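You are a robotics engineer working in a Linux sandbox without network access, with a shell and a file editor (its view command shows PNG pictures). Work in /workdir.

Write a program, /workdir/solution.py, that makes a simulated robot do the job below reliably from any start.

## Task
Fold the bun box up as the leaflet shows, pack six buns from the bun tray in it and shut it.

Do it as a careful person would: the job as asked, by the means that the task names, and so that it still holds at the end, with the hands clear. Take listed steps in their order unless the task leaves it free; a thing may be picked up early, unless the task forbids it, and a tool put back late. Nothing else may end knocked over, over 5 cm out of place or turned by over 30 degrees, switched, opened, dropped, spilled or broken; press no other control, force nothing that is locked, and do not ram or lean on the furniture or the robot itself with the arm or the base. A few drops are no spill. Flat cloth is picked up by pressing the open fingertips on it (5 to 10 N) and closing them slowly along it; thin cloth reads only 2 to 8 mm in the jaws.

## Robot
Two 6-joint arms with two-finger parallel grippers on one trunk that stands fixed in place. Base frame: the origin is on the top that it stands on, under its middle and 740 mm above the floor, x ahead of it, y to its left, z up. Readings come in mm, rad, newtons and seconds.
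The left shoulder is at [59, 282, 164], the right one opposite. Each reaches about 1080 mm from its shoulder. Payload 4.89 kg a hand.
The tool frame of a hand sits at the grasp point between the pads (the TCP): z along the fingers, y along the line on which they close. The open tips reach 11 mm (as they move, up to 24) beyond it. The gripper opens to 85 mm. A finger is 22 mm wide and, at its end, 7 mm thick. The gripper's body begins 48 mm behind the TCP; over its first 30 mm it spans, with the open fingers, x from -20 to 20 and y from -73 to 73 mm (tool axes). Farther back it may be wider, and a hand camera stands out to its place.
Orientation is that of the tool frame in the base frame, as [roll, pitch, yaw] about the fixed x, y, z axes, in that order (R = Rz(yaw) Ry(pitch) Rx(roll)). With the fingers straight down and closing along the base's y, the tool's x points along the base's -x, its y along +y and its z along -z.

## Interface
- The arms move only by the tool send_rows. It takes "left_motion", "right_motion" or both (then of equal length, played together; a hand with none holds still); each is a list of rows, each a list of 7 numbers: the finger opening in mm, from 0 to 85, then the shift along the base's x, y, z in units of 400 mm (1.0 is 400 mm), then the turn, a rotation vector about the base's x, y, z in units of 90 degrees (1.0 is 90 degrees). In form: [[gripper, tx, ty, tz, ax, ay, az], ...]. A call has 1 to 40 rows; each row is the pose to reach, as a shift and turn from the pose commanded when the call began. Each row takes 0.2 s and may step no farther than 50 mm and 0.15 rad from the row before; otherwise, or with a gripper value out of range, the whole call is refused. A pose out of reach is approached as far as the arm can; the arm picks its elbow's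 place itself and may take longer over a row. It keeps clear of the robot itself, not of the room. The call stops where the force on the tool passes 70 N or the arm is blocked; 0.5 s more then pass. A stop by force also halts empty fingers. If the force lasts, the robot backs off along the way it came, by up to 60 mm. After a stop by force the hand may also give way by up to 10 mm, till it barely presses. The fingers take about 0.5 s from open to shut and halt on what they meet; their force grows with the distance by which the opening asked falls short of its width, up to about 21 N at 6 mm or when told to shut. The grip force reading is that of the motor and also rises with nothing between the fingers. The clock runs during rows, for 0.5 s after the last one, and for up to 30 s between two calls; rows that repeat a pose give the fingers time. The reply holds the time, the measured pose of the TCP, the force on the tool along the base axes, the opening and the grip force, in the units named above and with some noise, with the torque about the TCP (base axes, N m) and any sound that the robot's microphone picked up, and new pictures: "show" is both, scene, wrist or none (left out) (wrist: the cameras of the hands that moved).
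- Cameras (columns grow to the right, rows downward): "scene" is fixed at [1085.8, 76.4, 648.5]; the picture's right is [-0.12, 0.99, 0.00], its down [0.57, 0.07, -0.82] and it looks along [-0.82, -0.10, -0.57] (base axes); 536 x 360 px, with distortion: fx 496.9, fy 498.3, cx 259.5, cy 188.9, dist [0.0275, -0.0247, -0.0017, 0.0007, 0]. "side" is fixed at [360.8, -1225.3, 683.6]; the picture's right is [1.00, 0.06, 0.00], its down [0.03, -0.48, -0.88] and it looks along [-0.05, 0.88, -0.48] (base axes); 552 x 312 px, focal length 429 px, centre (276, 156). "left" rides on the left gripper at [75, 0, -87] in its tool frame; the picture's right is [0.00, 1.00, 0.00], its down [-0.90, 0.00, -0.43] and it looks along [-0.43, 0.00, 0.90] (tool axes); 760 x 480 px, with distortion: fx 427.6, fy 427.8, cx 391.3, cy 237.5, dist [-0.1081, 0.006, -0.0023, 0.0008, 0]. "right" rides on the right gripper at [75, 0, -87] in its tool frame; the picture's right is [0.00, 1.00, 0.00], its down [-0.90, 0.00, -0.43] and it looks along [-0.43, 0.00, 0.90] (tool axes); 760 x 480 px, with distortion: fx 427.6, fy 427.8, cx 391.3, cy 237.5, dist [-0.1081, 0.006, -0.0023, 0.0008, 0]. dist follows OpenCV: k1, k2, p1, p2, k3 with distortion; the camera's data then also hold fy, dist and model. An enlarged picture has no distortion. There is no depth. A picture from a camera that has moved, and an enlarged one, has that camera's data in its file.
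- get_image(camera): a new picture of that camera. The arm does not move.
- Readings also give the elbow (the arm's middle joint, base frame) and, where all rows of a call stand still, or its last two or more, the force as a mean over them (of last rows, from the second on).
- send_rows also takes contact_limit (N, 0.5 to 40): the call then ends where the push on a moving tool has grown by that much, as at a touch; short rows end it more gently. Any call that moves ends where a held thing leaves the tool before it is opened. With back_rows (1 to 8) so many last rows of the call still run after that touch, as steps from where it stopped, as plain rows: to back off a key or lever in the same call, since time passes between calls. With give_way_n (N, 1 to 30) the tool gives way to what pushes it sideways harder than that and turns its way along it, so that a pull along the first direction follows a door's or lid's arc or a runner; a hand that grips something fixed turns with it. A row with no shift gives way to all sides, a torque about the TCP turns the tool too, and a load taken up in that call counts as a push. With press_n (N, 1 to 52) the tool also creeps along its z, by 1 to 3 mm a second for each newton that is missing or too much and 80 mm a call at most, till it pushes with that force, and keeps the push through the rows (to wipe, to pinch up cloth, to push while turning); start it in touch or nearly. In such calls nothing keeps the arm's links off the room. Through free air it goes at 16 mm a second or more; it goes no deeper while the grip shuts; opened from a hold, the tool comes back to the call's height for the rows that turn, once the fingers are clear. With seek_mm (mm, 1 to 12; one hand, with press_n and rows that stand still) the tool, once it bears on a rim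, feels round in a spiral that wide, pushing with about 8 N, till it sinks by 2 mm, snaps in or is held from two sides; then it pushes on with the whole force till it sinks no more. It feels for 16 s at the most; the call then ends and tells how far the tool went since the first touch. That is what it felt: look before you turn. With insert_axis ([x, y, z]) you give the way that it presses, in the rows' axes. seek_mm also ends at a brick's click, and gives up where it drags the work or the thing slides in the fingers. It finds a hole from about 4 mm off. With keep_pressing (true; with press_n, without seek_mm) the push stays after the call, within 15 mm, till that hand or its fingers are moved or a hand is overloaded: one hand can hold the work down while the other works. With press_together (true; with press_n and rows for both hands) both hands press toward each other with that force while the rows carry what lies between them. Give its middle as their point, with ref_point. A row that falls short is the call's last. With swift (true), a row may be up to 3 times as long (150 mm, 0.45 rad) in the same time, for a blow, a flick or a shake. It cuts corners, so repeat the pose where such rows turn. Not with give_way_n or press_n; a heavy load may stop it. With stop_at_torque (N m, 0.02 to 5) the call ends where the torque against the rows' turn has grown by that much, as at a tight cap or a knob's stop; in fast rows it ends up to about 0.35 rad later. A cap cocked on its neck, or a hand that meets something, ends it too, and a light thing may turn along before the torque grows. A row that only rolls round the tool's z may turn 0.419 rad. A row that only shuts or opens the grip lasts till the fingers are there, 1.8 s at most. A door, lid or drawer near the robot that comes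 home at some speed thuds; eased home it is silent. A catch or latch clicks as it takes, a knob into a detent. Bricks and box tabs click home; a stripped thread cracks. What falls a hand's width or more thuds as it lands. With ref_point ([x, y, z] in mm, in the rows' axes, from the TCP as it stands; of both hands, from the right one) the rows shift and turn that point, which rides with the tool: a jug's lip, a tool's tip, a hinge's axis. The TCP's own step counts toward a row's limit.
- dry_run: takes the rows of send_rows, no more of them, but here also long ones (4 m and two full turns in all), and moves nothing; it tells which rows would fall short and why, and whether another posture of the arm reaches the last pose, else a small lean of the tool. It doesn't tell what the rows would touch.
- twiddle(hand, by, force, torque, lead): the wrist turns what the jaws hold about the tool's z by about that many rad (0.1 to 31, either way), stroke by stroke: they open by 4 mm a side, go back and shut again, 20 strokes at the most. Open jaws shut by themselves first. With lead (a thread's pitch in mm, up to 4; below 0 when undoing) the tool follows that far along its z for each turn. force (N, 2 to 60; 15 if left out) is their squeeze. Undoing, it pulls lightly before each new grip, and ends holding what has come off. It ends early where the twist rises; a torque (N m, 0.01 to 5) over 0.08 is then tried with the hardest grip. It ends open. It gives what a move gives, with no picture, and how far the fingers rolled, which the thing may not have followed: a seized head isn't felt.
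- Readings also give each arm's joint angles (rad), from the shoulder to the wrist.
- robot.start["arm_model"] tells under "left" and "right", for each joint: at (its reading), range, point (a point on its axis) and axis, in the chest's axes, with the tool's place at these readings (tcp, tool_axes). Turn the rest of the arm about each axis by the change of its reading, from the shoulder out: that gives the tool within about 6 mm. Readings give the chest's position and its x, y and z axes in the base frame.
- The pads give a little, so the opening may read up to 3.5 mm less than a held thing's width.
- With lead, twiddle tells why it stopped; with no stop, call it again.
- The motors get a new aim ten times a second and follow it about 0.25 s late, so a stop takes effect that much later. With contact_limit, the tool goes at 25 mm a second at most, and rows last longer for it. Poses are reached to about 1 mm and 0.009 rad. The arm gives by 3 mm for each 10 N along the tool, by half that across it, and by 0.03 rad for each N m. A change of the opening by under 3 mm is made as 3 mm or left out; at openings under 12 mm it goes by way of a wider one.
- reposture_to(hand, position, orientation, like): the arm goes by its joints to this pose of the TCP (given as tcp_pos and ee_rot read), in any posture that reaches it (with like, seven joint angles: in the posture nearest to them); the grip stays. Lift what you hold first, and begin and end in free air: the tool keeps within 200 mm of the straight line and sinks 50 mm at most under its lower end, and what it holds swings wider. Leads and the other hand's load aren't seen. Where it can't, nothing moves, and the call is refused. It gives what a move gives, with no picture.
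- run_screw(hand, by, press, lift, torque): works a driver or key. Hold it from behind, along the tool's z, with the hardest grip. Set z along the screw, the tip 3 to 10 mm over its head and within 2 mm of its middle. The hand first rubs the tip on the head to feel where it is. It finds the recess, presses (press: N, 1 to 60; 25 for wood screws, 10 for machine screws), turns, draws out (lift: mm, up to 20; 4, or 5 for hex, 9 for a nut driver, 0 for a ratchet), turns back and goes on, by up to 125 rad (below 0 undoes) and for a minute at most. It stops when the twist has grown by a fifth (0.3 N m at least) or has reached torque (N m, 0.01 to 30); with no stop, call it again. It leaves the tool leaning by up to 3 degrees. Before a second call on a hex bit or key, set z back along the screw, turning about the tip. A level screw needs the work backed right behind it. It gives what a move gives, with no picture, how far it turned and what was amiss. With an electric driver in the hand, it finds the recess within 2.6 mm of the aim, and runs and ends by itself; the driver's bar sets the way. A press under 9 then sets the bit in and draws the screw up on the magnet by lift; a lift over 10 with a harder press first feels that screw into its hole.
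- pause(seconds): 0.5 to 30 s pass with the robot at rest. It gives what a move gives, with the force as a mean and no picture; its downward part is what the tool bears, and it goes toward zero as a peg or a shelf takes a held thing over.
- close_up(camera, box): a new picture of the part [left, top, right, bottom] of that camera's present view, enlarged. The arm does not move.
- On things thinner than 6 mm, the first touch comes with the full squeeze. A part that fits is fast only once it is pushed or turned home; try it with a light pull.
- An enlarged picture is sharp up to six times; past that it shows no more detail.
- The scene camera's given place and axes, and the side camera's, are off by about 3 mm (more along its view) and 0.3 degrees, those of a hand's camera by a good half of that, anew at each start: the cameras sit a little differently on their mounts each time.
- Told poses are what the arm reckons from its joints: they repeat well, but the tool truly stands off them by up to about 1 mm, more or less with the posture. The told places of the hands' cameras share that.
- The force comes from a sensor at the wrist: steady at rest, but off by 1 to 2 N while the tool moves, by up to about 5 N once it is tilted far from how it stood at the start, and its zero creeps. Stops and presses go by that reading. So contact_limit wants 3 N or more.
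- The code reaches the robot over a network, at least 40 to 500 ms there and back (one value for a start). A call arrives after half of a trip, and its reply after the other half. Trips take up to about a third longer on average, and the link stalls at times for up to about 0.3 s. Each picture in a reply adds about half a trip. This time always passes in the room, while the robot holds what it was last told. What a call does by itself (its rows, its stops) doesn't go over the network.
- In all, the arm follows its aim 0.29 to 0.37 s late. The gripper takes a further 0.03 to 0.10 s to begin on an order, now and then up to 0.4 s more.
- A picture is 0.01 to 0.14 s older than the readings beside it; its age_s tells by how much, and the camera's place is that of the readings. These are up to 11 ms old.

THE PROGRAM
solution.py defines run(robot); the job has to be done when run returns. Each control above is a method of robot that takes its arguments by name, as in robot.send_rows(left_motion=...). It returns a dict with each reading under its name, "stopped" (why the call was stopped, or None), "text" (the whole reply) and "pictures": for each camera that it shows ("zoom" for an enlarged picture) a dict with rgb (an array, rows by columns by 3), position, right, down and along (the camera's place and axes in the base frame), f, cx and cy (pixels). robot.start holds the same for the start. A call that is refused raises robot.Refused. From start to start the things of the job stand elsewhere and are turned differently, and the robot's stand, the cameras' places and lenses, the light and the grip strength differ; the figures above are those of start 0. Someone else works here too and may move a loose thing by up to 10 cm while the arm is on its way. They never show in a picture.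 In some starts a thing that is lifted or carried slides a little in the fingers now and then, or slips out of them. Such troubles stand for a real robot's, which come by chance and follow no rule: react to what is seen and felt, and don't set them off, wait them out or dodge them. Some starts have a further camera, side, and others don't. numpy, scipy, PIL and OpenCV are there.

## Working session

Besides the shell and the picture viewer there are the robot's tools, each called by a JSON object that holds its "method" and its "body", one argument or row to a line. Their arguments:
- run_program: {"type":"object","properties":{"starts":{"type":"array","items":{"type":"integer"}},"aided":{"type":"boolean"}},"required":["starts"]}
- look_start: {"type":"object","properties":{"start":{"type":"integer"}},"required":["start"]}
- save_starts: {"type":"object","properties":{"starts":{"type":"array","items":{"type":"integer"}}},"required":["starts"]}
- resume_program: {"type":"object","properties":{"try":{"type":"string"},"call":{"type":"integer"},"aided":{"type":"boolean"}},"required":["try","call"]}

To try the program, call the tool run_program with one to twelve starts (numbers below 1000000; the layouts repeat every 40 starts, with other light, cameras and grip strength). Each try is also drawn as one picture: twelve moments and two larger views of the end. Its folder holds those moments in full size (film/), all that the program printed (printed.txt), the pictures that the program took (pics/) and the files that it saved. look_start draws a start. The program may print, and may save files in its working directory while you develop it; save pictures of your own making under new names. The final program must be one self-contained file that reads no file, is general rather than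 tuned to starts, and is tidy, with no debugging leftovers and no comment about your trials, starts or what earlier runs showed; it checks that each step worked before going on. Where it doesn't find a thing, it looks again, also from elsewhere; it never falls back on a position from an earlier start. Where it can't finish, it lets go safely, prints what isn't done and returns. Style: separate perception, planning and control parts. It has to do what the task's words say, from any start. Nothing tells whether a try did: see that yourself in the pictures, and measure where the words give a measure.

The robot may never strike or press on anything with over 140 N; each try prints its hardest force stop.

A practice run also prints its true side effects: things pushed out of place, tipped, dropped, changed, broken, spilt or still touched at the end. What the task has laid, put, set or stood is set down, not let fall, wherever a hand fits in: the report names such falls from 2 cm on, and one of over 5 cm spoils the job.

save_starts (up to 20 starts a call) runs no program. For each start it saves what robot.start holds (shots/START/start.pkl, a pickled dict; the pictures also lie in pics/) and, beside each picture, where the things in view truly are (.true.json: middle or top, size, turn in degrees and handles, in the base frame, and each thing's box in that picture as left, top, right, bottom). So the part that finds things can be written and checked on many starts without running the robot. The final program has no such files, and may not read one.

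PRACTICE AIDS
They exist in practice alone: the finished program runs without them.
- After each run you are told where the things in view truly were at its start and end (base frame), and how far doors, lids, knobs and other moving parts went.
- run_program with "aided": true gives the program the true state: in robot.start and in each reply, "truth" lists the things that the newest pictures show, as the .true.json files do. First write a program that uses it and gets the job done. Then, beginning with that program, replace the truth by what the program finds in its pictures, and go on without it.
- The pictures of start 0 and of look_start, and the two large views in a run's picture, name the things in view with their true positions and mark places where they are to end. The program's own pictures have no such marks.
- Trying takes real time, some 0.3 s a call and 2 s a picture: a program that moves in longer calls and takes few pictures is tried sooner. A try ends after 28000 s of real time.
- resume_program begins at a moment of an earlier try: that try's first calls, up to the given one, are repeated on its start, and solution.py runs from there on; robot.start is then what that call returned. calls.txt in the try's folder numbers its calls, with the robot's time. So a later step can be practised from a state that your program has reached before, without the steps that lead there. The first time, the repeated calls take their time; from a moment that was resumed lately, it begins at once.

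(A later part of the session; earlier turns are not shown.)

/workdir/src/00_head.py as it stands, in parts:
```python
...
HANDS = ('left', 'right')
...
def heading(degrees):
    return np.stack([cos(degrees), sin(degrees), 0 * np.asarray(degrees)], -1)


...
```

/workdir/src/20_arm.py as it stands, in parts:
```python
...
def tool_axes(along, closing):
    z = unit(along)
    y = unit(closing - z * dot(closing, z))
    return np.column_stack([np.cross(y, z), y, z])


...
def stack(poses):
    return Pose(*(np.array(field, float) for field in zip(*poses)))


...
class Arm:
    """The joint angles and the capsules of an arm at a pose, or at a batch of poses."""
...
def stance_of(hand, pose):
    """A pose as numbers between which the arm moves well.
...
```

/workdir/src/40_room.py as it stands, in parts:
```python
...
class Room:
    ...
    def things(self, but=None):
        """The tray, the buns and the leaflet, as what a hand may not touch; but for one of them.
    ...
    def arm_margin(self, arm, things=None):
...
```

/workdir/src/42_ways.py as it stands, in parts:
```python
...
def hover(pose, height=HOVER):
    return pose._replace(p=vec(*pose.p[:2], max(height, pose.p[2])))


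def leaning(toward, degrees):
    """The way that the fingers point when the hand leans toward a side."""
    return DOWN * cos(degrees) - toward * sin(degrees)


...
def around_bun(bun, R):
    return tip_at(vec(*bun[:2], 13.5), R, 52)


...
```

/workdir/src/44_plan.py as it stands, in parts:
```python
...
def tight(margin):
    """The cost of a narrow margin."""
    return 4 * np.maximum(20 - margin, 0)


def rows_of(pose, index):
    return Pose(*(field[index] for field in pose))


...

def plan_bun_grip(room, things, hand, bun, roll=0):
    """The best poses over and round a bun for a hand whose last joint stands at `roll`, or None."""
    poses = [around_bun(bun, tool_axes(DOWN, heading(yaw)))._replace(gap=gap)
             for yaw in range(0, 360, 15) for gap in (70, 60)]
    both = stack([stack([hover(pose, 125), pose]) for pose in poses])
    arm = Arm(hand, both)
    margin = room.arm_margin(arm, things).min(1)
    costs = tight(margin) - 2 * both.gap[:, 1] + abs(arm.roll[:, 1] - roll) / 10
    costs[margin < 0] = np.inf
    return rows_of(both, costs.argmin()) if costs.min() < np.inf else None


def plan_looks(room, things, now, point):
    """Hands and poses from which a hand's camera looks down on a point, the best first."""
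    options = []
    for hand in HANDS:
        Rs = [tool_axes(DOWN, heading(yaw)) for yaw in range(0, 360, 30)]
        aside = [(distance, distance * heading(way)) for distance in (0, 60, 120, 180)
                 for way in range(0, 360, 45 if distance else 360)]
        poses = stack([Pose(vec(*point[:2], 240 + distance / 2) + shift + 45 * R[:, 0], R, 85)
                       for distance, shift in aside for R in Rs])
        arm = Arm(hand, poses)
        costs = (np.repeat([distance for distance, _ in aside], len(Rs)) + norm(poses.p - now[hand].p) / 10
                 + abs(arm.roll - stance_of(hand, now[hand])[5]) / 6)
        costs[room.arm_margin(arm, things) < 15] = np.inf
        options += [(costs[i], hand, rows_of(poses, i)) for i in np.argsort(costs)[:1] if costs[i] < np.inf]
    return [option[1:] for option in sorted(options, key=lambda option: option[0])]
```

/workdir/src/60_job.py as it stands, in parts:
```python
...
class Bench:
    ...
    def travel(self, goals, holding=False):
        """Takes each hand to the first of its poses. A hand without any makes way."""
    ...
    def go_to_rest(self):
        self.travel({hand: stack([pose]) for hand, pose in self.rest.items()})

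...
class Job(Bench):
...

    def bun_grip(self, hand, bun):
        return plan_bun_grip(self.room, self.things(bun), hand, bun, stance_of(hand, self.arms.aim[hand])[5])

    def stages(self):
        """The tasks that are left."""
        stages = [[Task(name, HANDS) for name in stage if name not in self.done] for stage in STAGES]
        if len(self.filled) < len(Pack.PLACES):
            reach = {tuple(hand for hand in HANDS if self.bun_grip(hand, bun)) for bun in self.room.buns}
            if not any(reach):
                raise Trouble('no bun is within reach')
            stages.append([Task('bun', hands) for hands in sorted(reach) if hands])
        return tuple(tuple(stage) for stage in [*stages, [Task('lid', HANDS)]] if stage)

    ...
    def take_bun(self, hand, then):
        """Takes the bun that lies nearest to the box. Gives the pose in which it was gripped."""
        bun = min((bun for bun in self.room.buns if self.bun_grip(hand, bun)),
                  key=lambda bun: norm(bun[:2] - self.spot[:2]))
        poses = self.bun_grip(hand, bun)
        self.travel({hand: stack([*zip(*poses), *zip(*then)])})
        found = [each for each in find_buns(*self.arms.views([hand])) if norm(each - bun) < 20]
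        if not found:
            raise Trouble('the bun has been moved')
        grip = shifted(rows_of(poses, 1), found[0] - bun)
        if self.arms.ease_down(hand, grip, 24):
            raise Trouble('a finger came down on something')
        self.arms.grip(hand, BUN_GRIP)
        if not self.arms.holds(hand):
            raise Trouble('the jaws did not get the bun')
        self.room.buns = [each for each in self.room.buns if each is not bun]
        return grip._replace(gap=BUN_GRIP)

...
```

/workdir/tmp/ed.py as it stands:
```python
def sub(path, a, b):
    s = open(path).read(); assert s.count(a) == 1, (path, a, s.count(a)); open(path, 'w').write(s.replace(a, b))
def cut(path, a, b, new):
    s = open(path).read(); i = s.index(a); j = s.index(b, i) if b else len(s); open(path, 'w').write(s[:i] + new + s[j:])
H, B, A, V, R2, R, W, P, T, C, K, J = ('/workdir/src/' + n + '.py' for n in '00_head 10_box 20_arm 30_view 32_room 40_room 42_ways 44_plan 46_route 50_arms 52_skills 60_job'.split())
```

```bash
cd /workdir/tmp && python3 - <<'E'
from ed import *
cut(P,"def plan_bun_grip(","def plan_looks",'''def plan_bun_grips(room, bun, now):
    """For each hand that can take a bun, its best poses over and round it. They lean only if they must."""
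    grips = {}
    for leans in ([0], [-7, 7], [-14, 14]):
        poses = [around_bun(bun, tool_axes(leaning(heading(yaw + 90), lean), heading(yaw)))._replace(gap=gap)
                 for lean in leans for yaw in range(0, 360, 15) for gap in (70, 60)]
        both = stack([stack([hover(pose, 125), pose]) for pose in poses])
        for hand in HANDS:
            arm = Arm(hand, both)
            margin = room.arm_margin(arm, room.things(bun)).min(1)
            costs = tight(margin) - 2 * both.gap[:, 1] + abs(arm.roll[:, 1] - Arm(hand, now[hand]).roll) / 10
            if margin.max() > 0:
                grips[hand] = rows_of(both, np.where(margin > 0, costs, np.inf).argmin())
        if grips:
            break
    return grips


''')
sub(P,"def plan_bun_grips(room, bun, now):","def plan_bun_grips(room, things, bun, now):")
sub(P,"room.arm_margin(arm, room.things(bun))","room.arm_margin(arm, things)")
sub(J,'''    def bun_grip(self, hand, bun):
        return plan_bun_grip(self.room, self.things(bun), hand, bun, stance_of(hand, self.arms.aim[hand])[5])
''','''    def bun_grips(self, bun):
        return plan_bun_grips(self.room, self.things(bun), bun, self.arms.aim)
''')
sub(J,"reach = {tuple(hand for hand in HANDS if self.bun_grip(hand, bun)) for bun in self.room.buns}","reach = {tuple(self.bun_grips(bun)) for bun in self.room.buns}")
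sub(J,"for bun in self.room.buns if self.bun_grip(hand, bun)),","for bun in self.room.buns if hand in self.bun_grips(bun)),")
sub(J,"poses = self.bun_grip(hand, bun)","poses = self.bun_grips(bun)[hand]")
E
cd .. && ./mkd && time OMP_NUM_THREADS=1 python3 tmp/mock.py 25; cat src/30_view.py src/32_room.py
```

```text
25 P lwL >l(158,-177,-38) rwR rbeR lbeR >l(158,-177,7) rfeL >l(208,-2,7) lfeR frR rwiL lwiL flL >l(208,-52,-13) baL buL buR buR buR buR buR liR FAIL no way for the arms | 220 calls 737s sim, 63s cpu ['lower/lower:l:35,-14']
# ---------------------------------------------------------------- perception

CARD_TINT = vec(0.17, 0.26)  # log(red / green) and log(green / blue) of the card; a bun has twice that


class View:
    """A picture without distortion. `brown` is 0 on grey things, 1 on card and about 2 on a bun."""

    def __init__(self, picture, blockers, error):
        self.origin = vec(*picture['position'])
        self.axes = np.column_stack([picture[key] for key in ('right', 'down', 'along')])
        self.focal = vec(picture['f'], picture.get('fy', picture['f']))
        self.centre = vec(picture['cx'], picture['cy'])
        self.blockers, self.error = blockers, error
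        rgb = np.float32(picture['rgb'])
        if picture.get('dist') is not None:
            K = np.diag([*self.focal, 1])
            K[:2, 2] = self.centre
            rgb = cv2.undistort(rgb, K, vec(*picture['dist']))
        self.size = vec(*rgb.shape[1::-1])
        logs = np.log(cv2.GaussianBlur(rgb, (0, 0), 0.7) + 6)
        self.light = logs.mean(2)
        tint = logs[..., :2] - logs[..., 1:]
        lit = tint[self.light > np.log(70)]
        low, high = np.percentile(lit.sum(1), (10, 35))
        tint -= np.median(lit[(lit.sum(1) >= low) & (lit.sum(1) <= high)], 0)
        self.brown = np.float32(np.minimum(tint.sum(2) / CARD_TINT.sum(),
                                           tint[..., 0] / CARD_TINT[0] + 0.4))

    def project(self, points, mount=None):
        """Pixels of points; mount shifts and turns the camera in its own axes."""
        p = (points - self.origin) @ self.axes
        if mount is not None:
            p = p - mount[:3] - np.cross(np.radians(mount[3:]), p - mount[:3])
        return p[..., :2] / np.maximum(p[..., 2:], 10) * self.focal + self.centre

    def frames(self, pixels):
        return ((pixels > 3) & (pixels < self.size - 4)).all(-1)

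    def sees(self, points):
        """Which points are in the picture and not hidden by the robot."""
        seen = self.frames(self.project(points)) & ((points - self.origin) @ self.axes[:, 2] > 30)
        ends = points[seen][:, None]
        rays = Capsules(ends * 0 + self.origin, ends, vec(0))
        seen[seen] = clearance(rays, self.blockers) > 4
        return seen

    def uncovered(self):
        """An image that is 1 where the robot is not in the picture."""
        pixels = np.stack(np.meshgrid(*(np.arange(4, size, 8) for size in self.size)), -1)
        ends = self.origin + 2000 * np.dstack([(pixels - self.centre) / self.focal,
                                               np.ones(pixels.shape[:2])]) @ self.axes.T
        rays = Capsules(0 * ends[..., None, :] + self.origin, ends[..., None, :], vec(0))
        return cv2.resize(np.uint8(clearance(rays, self.blockers) > 4), self.brown.shape[::-1])

    def from_above(self, image, height, step):
        """An image as it lies on a level plane, and where it shows that plane."""
        seen = np.uint8(self.sees(table_grid(height, 10)))
        pixels = self.project(table_grid(height, step))
        seen = cv2.resize(cv2.erode(seen, None), pixels.shape[1::-1]) > 0
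        return sample(image, pixels), seen & self.frames(pixels)


TABLE_LOW, TABLE_HIGH = vec(-500, -800), vec(900, 800)


def table_grid(height, step):
    """Points over the robot's surroundings, indexed by x and y."""
    x, y = np.meshgrid(*(np.arange(low + step / 2, high, step)
                         for low, high in zip(TABLE_LOW, TABLE_HIGH)), indexing='ij')
    return np.stack([x, y, 0 * x + height], -1)


def sample(image, pixels):
    pixels = np.float32(np.clip(pixels, -9, 9999))
    return cv2.remap(image, pixels[..., 0], pixels[..., 1], cv2.INTER_LINEAR,
                     borderMode=cv2.BORDER_REPLICATE)


def box_solids(spot, folds):
    """The corners of each panel."""
    return [to_world(spot, np.vstack([on_panel(frame, PANELS[name].outline, level)
                                      for level in (0, CARD)]))
            for name, frame in panel_frames(folds).items()]


def filled(shape, clouds):
    mask = np.zeros(shape, np.uint8)
    for cloud in clouds:
        hull = cv2.convexHull(np.int32(np.clip(cloud, -5000, 5000) * 8))
        cv2.fillConvexPoly(mask, hull, 1, shift=3)
    return mask


def search_box(views, folds, near=(200, 0)):
    """The spot at which the box's shape covers the card in the views best."""
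    step, half = 5, 90
    maps = []
    for view in views:
        brown, seen = view.from_above(view.brown, CARD, step)
        maps.append(np.float32(np.clip(1 - 2.5 * abs(brown - 1), -1, 1) * seen))
    best = (-np.inf, None)
    for yaw in range(0, 360, 5):
        solids, score = box_solids((*near, yaw), folds), 0
        for view, card in zip(views, maps):
            eye = view.origin
            shadows = [eye + (s - eye) * (eye[2] - CARD) / np.maximum(eye[2] - s[:, 2:], 40)
                       for s in solids]
            inside = filled((2 * half + 1,) * 2, [(s[:, 1::-1] - near[::-1]) / step + half
                                                  for s in shadows])
            pattern = 2 * np.float32(inside) - cv2.dilate(inside, np.ones((11, 11)))
            score = score + cv2.filter2D(card, -1, pattern, borderType=cv2.BORDER_CONSTANT)
        at = np.unravel_index(score.argmax(), score.shape)
        best = max(best, (score[at], (*(TABLE_LOW + (vec(*at) + 0.5) * step), yaw)))
    return vec(*best[1])


OUTLINES = {name: along_outline(panel.outline, 6) for name, panel in PANELS.items()}


def outline_points(spot, folds):
    """Points along the panels' edges: on the underside, on the top, and a little farther along."""
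    parts = []
    for name, frame in panel_frames(folds).items():
        points, ways = OUTLINES[name]
        parts.append([on_panel(frame, points, 0), on_panel(frame, points, CARD),
                      on_panel(frame, points + ways, 0)])
    return to_world(spot, np.concatenate(parts, 1))


def silhouette(view, spot, folds, mount):
    """The edge points that stand against the background: level, index, pixel and outward normal."""
    points = outline_points(spot, folds)
    under, top, farther = pixels = view.project(points, mount)
    mask = filled(view.brown.shape, [view.project(s, mount) for s in box_solids(spot, folds)])
    index = np.tile(np.flatnonzero(view.sees(points[1])), 2)
    normal = unit(farther - under)[index, ::-1] * vec(1, -1)
    normal[len(index) // 2:] *= -1
    level = np.int_(dot((top - under)[index], normal) > 0)
    at = pixels[level, index]
    if not len(at):
        return level, index, at, normal
    beside = at[:, None] + normal[:, None] * vec(2.5, 5, 8)[:, None]
    keep = (sample(mask, beside) == 0).all(1) & view.frames(beside).all(1)
    return level[keep], index[keep], at[keep], normal[keep]


def edge_offsets(view, at, normal, reach):
    """How far out along each normal the card ends, and whether it does so within reach."""
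    steps = np.arange(-reach - 3, reach + 4.)
    line = at[:, None] + normal[:, None] * steps[:, None]
    brown = np.clip(sample(view.brown, line), 0, 1.2)
    inner, outer = (brown[:, :-6] + brown[:, 1:-5]) / 2, (brown[:, 5:-1] + brown[:, 6:]) / 2
    drop = (inner - outer) * (inner > 0.7) * (outer < 0.6) * view.frames(line[:, 3:-3])
    slope = brown[:, 2:-4] - brown[:, 4:-2]
    best = (drop * (1 + slope) * (1 - 0.3 * abs(steps[3:-3]) / reach)).argmax(1)
    rows = np.arange(len(at))
    window = brown[rows[:, None], best[:, None] + np.arange(1, 6)]
    share = (window - outer[rows, best, None]) / np.maximum(drop[rows, best, None], 0.1)
    return steps[best + 3] + share.sum(1) - 2.5, drop[rows, best] > 0.35


Fit = namedtuple('Fit', 'spot folds share error')


def fit_box(views, spot, folds, loose, reaches=(24, 16, 8, 4, 3)):
    """Fits the box's silhouette to the views. `loose` tells how far each free fold may be off."""
    names, size = list(loose), 3 + len(loose)
    start = np.concatenate([spot, [folds.get(name, 0) for name in names], np.zeros(6 * len(views))])
    spread = np.concatenate([(40, 40, 15), list(loose.values())]
                            + [np.repeat((view.error, view.error / 10), 3) for view in views])
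    state = start.copy()

    def shape(values):
        return values[:3], {**folds, **dict(zip(names, values[3:]))}

    for reach in reaches:
        nudged = [outline_points(*shape(state[:size] + 0.1 * e)) for e in np.eye(size)]
        points = outline_points(*shape(state[:size]))
        slopes, misses, wanted = [np.zeros((0, len(state)))], [np.zeros(0)], 0
        for i, view in enumerate(views):
            own = slice(size + 6 * i, size + 6 * i + 6)
            level, index, at, normal = silhouette(view, *shape(state[:size]), state[own])
            if not len(at):
                continue
            offset, found = edge_offsets(view, at, normal, reach)
            moved = [view.project(p[level, index], state[own]) for p in nudged]
            moved += [view.project(points[level, index], state[own] + 0.1 * e) for e in np.eye(6)]
            slope = np.zeros((len(at), len(state)))
            slope[:, np.r_[:size, own]] = dot(np.array(moved) - at, normal).T / 0.1
            slopes.append(slope[found])
            misses.append(offset[found])
            wanted += len(at)
        slope, miss = np.vstack(slopes), np.concatenate(misses)
        change = np.zeros(len(state))
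        for scale in (reach, reach / 2, reach / 4, reach / 4):
            weight = 1 / (1 + ((miss - slope @ change) / scale) ** 2) ** 2 / reach ** 2
            doubt = np.linalg.inv(slope.T * weight @ slope + np.diag(spread ** -2.))
            change = doubt @ (slope.T * weight @ miss + (start - state) / spread ** 2)
        state += change
    share = np.sum(abs(miss - slope @ change) < 2) / (wanted + 10)
    return Fit(*shape(state[:size]), share, np.sqrt(doubt[0, 0] + doubt[1, 1] + 4 * doubt[2, 2]))


def shows_rather(views, spot, folds, instead):
    """From -1 to 1: how much more the views show the box with these folds than with the others."""
    votes = [np.zeros(0)]
    for view in views:
        one, two = (filled(view.brown.shape, [view.project(s) for s in box_solids(spot, shape)])
                    for shape in (folds, instead))
        for shape, mask, sign in ((folds, one > two, 1), (instead, two > one, -1)):
            points = outline_points(spot, shape)[1]
            points = np.vstack([points, (points + np.roll(points, 5, 0)) / 2])
            points = points[view.sees(points)]
            if len(points):
                pixels = view.project(points)[:, None] + 4 * heading(np.arange(0, 360, 60))[:, :2]
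                telling = (sample(cv2.erode(np.uint8(mask), None), pixels) > 0) & view.frames(pixels)
                votes.append(sign * np.sign(sample(view.brown, pixels)[telling] - 0.55) / view.error)
    votes = np.concatenate(votes)
    return votes.sum() / (abs(votes).sum() + 5)


def in_ring(image, step, inner, outer):
    """The mean of a map between two distances from each of its points."""
    span = np.arange(-44, 45, step)
    radius = np.hypot(*np.meshgrid(span, span))
    ring = (radius >= inner) & (radius < outer)
    return cv2.filter2D(np.float32(image), -1, ring / ring.sum(), borderType=cv2.BORDER_CONSTANT)


def search_tray(views):
    """The tray's spot, from the pattern of its buns, and how clearly each bun shows."""
    step, best = 4, (-np.inf,)
    maps = [view.from_above(view.brown, BUN_LEVEL, step) for view in views]
    crust = (sum(np.clip(4 * (brown - 1.3), -1, 1) * seen for brown, seen in maps)
             / (sum(seen for _, seen in maps) + 0.1))
    scores = 0.6 * in_ring(crust, step, 0, 28) - 0.4 * in_ring(crust, step, 35, 44)
    for yaw in range(0, 180, 2):
        shifts = np.int_(np.round(to_world((0, 0, yaw), TRAY_PLACES)[:, :2] / step))
        each = np.array([np.roll(scores, -shift, (0, 1)) for shift in shifts])
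        total = np.maximum(each, 0).sum(0)
        i, j = np.unravel_index(total.argmax(), total.shape)
        best = max(best, (total[i, j], i, j, yaw, list(each[:, i, j])))
    return vec(*(TABLE_LOW + (vec(*best[1:3]) + 0.5) * step), best[3]), vec(*best[4])


def find_buns(view):
    """The buns that a close view shows, the clearest first: brown discs with specks of sugar."""
    step, buns = 2, []
    brown, seen = view.from_above(view.brown, BUN_LEVEL, step)
    plain = cv2.morphologyEx(brown, cv2.MORPH_CLOSE, np.ones((5, 5)))
    crust = np.float32(np.clip(4 * (plain - 1.55), -1, 1) * seen)
    specks = np.clip(plain - brown - 0.2, 0, 0.5) * seen * (plain > 1.3)
    sugar = np.clip((in_ring(specks, step, 0, 20) - in_ring(specks, step, 22, 30)) / 0.08, -1, 1)
    while True:
        disc = 0.8 * in_ring(crust, step, 18, 31) - 0.2 * in_ring(crust, step, 35, 42)
        scores = disc + 0.25 * cv2.GaussianBlur(sugar, (0, 0), 2)
        if scores.max() < 0.7:
            return buns
        i, j = np.unravel_index(scores.argmax(), scores.shape)
        buns.append(vec(*(TABLE_LOW + (vec(i, j) + 0.5) * step), 0))
        cv2.circle(crust, (int(j), int(i)), BUN_RADIUS // step, -1, -1)


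def follow_tray(tray, before, now):
    """Where the tray stands now: it has been moved if its buns have moved as one."""
    if min(len(before), len(now)) < 2:
        return tray
    shifts = vec(5, 5, 3) * list(itertools.product(range(-22, 23), range(-22, 23), range(-8, 9)))
    spots = tray + shifts
    places = to_local(tray, before) @ yaw_matrix(spots[:, 2]).swapaxes(1, 2) + (spots * (1, 1, 0))[:, None]
    misses = np.minimum(norm(places[:, :, None] - np.array(now)).min(1), 15).sum(1)
    return spots[np.argmin(misses + 14 * shifts.any(1) + norm(shifts) / 20)]


def shows_bun(view, place):
    """From -1 to 1: how much a close view shows a bun at a place."""
    points = place + BUN_LEVEL * UP + np.vstack([r * heading(np.arange(0, 360, 15)) for r in (15, 22)])
    return np.mean(np.sign(sample(view.brown, view.project(points)[None]) - 1.55) * view.sees(points))


# The leaflet's pictures as ellipses: the middle (across and up the board), half axes and slant.
LEAFLET_PICTURES = [(u, 223, 45, 21, 25) for u in (-151, -50, 51, 152)] + [
    (-150, 143, 41, 23, 20), (-53, 143, 45, 24, -25), (52, 143, 42, 25, 35), (152, 141, 32, 33, 0),
    (-148, 55, 44, 25, -10), (-28, 54, 54, 32, -10), (126, 51, 50, 38, 0)]


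def on_leaflet(points):
    u, v = np.transpose(points)
    return np.stack([u, v * sin(LEAFLET_LEAN), v * cos(LEAFLET_LEAN)], -1)


def spots_near(spot, across, along, turned):
    """A grid of spots round this one, over these ranges in its own frame."""
    grid = np.array(list(itertools.product(range(-across, across + 1, 20),
                                           range(-along, along + 1, 20), [0])))
    return np.vstack([to_world(spot, grid) + (spot[2] + yaw) * UP
                      for yaw in range(-turned, turned + 1, 5)])


def leaflet_marks(step):
    """Points on the leaflet, and their colour: from -1 on the paper to 1 on a picture."""
    grid = np.array(list(itertools.product(np.arange(-200, 201, step), np.arange(12, 280, step), [0])))
    radius = np.min([norm(to_local((u, v, slant), grid)[:, :2] / half)
                     for u, v, *half, slant in LEAFLET_PICTURES], 0)
    return on_leaflet(grid[:, :2]), np.clip(4 * (1 - radius), -1, 1)


def search_leaflet(views, spots):
    """The spot of the leaflet's foot, near one of these spots, and how well it matches (up to 1)."""
    images = [np.dstack([cv2.GaussianBlur(np.clip(view.brown, 0, 1.2), (0, 0), 1.5), view.uncovered()])
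              for view in views]

    def scores(spots, marks, colour):
        feet = spots * vec(1, 1, 0)
        points = marks @ yaw_matrix(spots[:, 2]).swapaxes(1, 2) + feet[:, None]
        total, weight = 0, 0.6
        for view, image in zip(views, images):
            pixels = view.project(points)
            brown, free = np.moveaxis(sample(image, pixels), -1, 0)
            facing = dot(unit(view.origin - feet), heading(spots[:, 2] - 90) + UP / 2) > 0.3
            seen = view.frames(pixels) * (free > 0.9) * facing[:, None]
            one, two = (seen * (values - (values * seen).sum(1, keepdims=True)
                                / (seen.sum(1, keepdims=True) + 1e-6)) for values in (brown, colour))
            total = total + seen.mean(1) * dot(one, two) / (norm(one) * norm(two) + 0.5)
            weight = weight + seen.mean(1)
        return total / weight

    for size, step in ((1, 28.5), (0.5, 20), (0.3, 12.5), (0.15, 12.5), (0, 10)):
        pattern = leaflet_marks(step)
        found = np.concatenate([scores(part, *pattern)
                                for part in np.array_split(spots, 1 + len(spots) // 1000)])
        best = spots[np.argsort(-found)[:int(1 + 30 * size)]]
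        spots = (best[:, None] + size * vec(10, 10, 2.5) * list(
            itertools.product((-1, 0, 1), repeat=3))).reshape(-1, 3)
    return best[0], found.max()


def search_table_edge(views, leaflet, on_table):
    """The table's front edge: the sharp step in colour that the views agree on at the table's height.

    Gives a spot on the edge with y toward the wall, and by how much that line beats all others.
    """
    step, maps, lines = 2, [], []
    for view in views:
        colour = np.dstack([view.light / 0.05, view.brown / 0.15]).astype(np.float32)
        without_joints = cv2.medianBlur(cv2.morphologyEx(colour, cv2.MORPH_CLOSE, np.ones((5, 5))), 3)
        colour, seen = view.from_above(without_joints, 0, step)
        bare = cv2.erode(np.uint8(seen & (colour[..., 1] < 4)), np.ones((7, 7)), borderValue=0)
        maps.append(np.dstack([colour, bare]).astype(np.float32))
    for yaw in leaflet[2] + np.arange(-32, 32, 0.5):
        inward = heading(yaw + 90)
        foot = leaflet[:2] @ inward[:2]
        offsets = np.arange(foot - 740, min(foot - 460, np.min(on_table @ inward)), step)
        if len(offsets) < 5:
            continue
        points = np.arange(-800, 800, 8)[:, None] * heading(yaw) + offsets[:, None, None] * inward
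        cells = ((points[..., :2] - TABLE_LOW) / step - 0.5)[..., ::-1]
        total = 0
        for view, image in zip(views, maps):
            strip = sample(image, cells)
            slope = cv2.blur((strip[2:] - strip[:-2])[..., :2], (9, 1))
            sharp = np.minimum(norm(slope) - norm(cv2.blur(slope, (1, 15))), 1)
            votes = ((sharp - 0.3) * strip[1:-1, :, 2]).sum(1)
            total = total + cv2.dilate(votes, np.ones(1 + 2 * int(view.error))).ravel()
        lines += zip(total, offsets[1:], itertools.repeat(yaw))
    best, offset, yaw = max(lines, default=(0, 0, 0))
    rival = max((score for score, at, _ in lines if abs(at - offset) > 25), default=0)
    return offset * heading(yaw + 90) + yaw * UP, best - max(rival, 0)
real	1m3.496s
user	0m37.410s
sys	0m3.921s
```

```bash
cd /workdir/tmp && python3 - <<'E'
from ed import *
sub(J,"self.travel({hand: stack([pose]) for hand, pose in self.rest.items()})","self.travel({hand: stack([hover(pose, 290)]) for hand, pose in self.rest.items()})")
sub(V,"lit = tint[self.light > np.log(70)]","lit = tint[self.light >= min(np.log(70), np.percentile(self.light, 95))]")
E
cd ..; ./mkd; ./sum 058 | grep -E "254|256|244" | cut -c1-700; for s in 254 256; do n=$(grep -h "Trying again: the .* hand: .*left the tool" runs/058_start$s/log.txt | head -1 | sed 's/^\[\([0-9]*\).*/\1/'); ./lg 058_start$s $((n-10)) $((n+22)) 'BUNS|grip|lift|travel|Try|lower|ease' | cut -c1-200; done; cat tmp/mock_all.txt
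```

```text
== start244 [548|996|1800] END >r lwR rwL rfeR >r lfeR >r rbeR >r lbeR >r frR >r lwiL >r flL rwiR [right wing has not stayed.]@348 rwiR baL@380 buRx6@403 liR@512
== start254 [805|1555|2302] END LEAF@15 rwL >l lwR rbeL lbeR >l rfeL >l lfeR frR flL >r lwiL rwiR >r baR@337 buL@362 [left hand: stopped in row 4 (left hand): held thing left tool; commanded pose is now measu]@371 buLx6@386 liR@487 [lid does not go down.]@510 >l liL@536 [lid has not stayed shut.]@567 liR@571 LEAF@607 [a finger met leaflet.]@615 LEAF@636 [a finger met leaflet.]@648 LEAF@671 [a finger met leaflet.]@681 LEAF@702 [a finger met leaflet.]@712 LEAF@735 [a finger met leaflet.]@743 LEAF@764 [a finger met leaflet.]@776 LEAF@797 [Not tidied up: a finger met leaflet.]@805
== start256 [829|1792|2625] END LEAF@15 rwL >l lwR >l lbeR rfeL >l lfeR >l rbeL >l frR lwiR >l flR >l rwiR >l baR@392 >l [arm would meet other arm (left hand).]@425 [DRY left hand would fall short: row 1, 2, 3, 4, 5, 6, 7, 8, 9, 10, 11, 12, 13, 14, 15, 16,]@430 [DRY left hand would fall short: row 2, 3, 4, 5, 6, 7, 8, 9, 10, 11, 12, 13 (row 2: arm wou]x2@431 buRx2@446 [right hand: stopped in row 1 (right hand): held thing left tool; commanded pose is now mea]@475 buRx5@496 >r liR@598 LEAF@636 [DRY right hand would fall short: row 11 (row 11: arm would meet robot's body; short by 13.]@641 [arm would meet robot's body (right hand).]@641 LEAF@662 [DRY right hand would fall short: row 10, 11 (ro
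364 travel l 9 [-201.8 142.3 124.7] F [-1.5,0.3,0.8] g 70.3 0.0 
366 travel r 26 [-0.4 -311.5 329.4] F [0.4,-0.5,0.5] g 0.0 23.3 
367 BUNS 2 of 6 [([357.0,-25.0],4.5),([433.0,25.0],4.2)]
368 lower l 5 [-204.8 135.2 58.1] F [-0.7,-0.3,1.8] g 70.3 0.0 
369 ease_down l 13 [-205.2 135.2 33.9] F [-0.2,-0.6,1.1] g 70.3 0.1 
370 grip l 3 [-205.3 135.3 34.6] F [-0.5,-0.7,3.3] g 45.9 3.0 
371 lift l 4 [-205.2 134.6 100.] F [-0.9,-0.4,0.8] g 44.8 0.0 r4: the held thing left the tool 
371 Trying again: the left hand: r4: the held thing left the tool; the commanded pose is now the measured one.
372 grip l 3 [-205.2 134.5 99.9] F [-0.6,-0.1,0.8] g 57.0 0.1 
373 lift l 3 [-205.4 134.5 129.9] F [-0.2,-0.5,0.2] g 57.0 0.0 
378 travel l 9 [-43.7 9.9 239.5] F [-0.3,-0.2,0.7] g 85.1 0.0 
381 BUNS 0 of 18 []
383 travel l 11 [-337.4 86.9 240.1] F [-0.6,-0.4,1.3] g 85.1 0.0 
386 BUNS 6 of 18 [([259.0,127.0],5.0),([309.0,51.0],3.6),([385.0,101.0],4.1),([433.0,25.0],4.2),([353.0,-23.0],5.0),([335.0,177.0],4.5)]
388 travel l 7 [-206.2 130.2 125.4] F [-0.4,0.0,1.9] g 70.3 0.0 
389 BUNS 3 of 6 [([355.0,-23.0],4.1),([311.0,51.0],3.0),([433.0,25.0],4.2)]
390 lower l 5 [-207. 132.2 58.3] F [-0.4,-0.2,1.2] g 70.3 0.0 
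391 ease_down l 13 [-206.6 131.8 33.4] F [-0.9,-0.5,1.3] g 70.3 0.1 
392 grip l 3 [-206.6 131.8 33.8] F [-0.5,-0.6,2.4] g 45.1 1.9 
393 lift l 4 [-206.7 131.3 99.5] F [-0.4,-0.1,0.2] g 45.1 1.7 
465 grip r 3 [-57.8 32.4 34.3] F [0.3,0.2,-0.3] g 57.1 0.0 
466 lift r 5 [-58.2 31.8 130.] F [-0.1,0.1,-1.0] g 57.1 0.1 
468 travel r 19 [352.4 -222.7 124.2] F [-0.1,0.0,-1.0] g 70.0 0.1 
469 BUNS 2 of 6 [([253.0,-13.0],0.0),([313.0,55.0],1.4)]
470 lower r 5 [350.6 -224.1 58.9] F [-0.1,0.1,-0.8] g 70.0 0.0 
471 ease_down r 13 [350.4 -224.2 34.] F [0.4,0.4,-0.1] g 70.0 0.0 
472 grip r 3 [350.6 -224.3 34.2] F [-0.1,0.1,1.7] g 45.2 2.7 
473 lift r 4 [349.7 -223.9 99.8] F [0.0,0.4,-1.4] g 45.2 2.6 
475 travel r 17 [322.3 -229.3 100.1] F [0.2,-0.2,-1.0] g 43.9 0.0 r1: the held thing left the tool 
475 Trying again: the right hand: r1: the held thing left the tool; the commanded pose is now the measured one.
476 grip l 3 [527.8 -188.2 219.8] F [-0.2,-0.4,0.1] g 85.1 0.1 
477 grip r 3 [322.1 -229.3 100.] F [0.3,0.2,-1.0] g 56.1 0.0 
478 lift r 3 [321.9 -229.3 129.7] F [0.2,0.3,-1.3] g 56.1 0.1 
483 travel r 18 [-35.8 -26.4 239.9] F [-0.1,0.6,-0.8] g 85.1 0.1 
488 travel r 3 [-36. -26.8 239.9] F [-0.1,0.3,-0.8] g 85.1 0.1 
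491 BUNS 1 of 18 [([-195.0,-191.0],1.0)]
493 travel l 4 [466. -146.5 240.] F [0.2,-0.3,0.1] g 85.1 0.0 
496 BUNS 5 of 18 [([247.0,115.0],1.0),([371.0,119.0],3.6),([253.0,-11.0],2.0),([307.0,179.0],2.0),([313.0,55.0],1.4)]
```

```bash
cd /workdir && cat tmp/mock_all.txt 2>/dev/null | tail -60; ls tmp/o0.txt tmp/o1.txt; ps aux | grep mock | head
```

```text
tmp/o0.txt
tmp/o1.txt
agent    15223  0.0  0.1   5392  4200 ?        S    19:52   0:00 bash tmp/all.sh tmp/mock.py 0 1 2 3 4 5 6 7 8 9 10 11 12 13 14 15 16 17 18 19 20 21 22 23 24 26 27 28 29 30 31 32 33 34 35 36 37 38 39
agent    15349  0.0  0.0   4320  2668 ?        S    19:57   0:00 grep mock
```

```bash
cd /workdir && wc -l src/*.py
```

```text
    93 src/00_head.py
    68 src/10_box.py
   184 src/20_arm.py
   220 src/30_view.py
   149 src/32_room.py
   179 src/40_room.py
   323 src/42_ways.py
   300 src/44_plan.py
   120 src/46_route.py
   154 src/50_arms.py
   189 src/52_skills.py
   436 src/60_job.py
  2415 total
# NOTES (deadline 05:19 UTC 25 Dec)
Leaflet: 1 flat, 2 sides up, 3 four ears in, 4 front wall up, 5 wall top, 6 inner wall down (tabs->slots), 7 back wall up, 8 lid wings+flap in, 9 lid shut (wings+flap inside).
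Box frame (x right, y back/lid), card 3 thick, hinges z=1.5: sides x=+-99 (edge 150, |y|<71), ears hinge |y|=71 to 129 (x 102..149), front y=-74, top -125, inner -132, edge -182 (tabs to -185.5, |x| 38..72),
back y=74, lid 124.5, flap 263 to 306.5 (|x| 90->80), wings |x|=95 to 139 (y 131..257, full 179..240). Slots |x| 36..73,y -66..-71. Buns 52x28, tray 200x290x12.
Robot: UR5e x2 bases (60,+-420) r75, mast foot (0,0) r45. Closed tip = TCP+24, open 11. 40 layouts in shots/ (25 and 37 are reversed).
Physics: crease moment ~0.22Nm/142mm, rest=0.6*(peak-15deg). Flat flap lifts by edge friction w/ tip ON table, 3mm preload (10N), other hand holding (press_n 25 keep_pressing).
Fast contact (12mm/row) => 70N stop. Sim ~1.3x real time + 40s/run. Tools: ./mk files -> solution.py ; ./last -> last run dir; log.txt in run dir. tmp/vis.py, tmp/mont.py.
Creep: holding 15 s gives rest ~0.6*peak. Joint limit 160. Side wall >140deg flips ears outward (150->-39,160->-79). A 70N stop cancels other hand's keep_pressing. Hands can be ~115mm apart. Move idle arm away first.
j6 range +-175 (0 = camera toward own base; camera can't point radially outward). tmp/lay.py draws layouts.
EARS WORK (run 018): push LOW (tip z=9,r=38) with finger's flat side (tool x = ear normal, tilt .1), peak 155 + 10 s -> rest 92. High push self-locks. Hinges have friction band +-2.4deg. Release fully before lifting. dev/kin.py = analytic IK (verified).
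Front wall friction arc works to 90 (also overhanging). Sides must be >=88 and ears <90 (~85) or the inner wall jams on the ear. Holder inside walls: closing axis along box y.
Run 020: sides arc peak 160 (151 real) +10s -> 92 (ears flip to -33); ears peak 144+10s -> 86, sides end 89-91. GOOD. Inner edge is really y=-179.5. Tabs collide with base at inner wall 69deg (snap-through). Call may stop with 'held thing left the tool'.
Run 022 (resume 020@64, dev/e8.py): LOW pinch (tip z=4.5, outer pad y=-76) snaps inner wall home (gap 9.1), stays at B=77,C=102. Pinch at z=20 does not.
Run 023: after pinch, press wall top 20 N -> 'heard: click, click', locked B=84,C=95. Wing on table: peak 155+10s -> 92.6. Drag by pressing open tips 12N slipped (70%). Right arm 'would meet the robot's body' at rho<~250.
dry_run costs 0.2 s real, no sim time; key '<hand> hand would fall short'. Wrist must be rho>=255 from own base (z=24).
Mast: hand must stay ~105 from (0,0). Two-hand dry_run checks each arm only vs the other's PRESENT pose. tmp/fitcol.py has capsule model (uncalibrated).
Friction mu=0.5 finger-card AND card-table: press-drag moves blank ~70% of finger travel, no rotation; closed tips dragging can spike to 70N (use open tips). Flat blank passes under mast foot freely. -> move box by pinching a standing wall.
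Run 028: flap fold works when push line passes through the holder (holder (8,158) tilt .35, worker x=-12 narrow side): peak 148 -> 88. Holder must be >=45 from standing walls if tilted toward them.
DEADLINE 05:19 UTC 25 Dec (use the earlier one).
```

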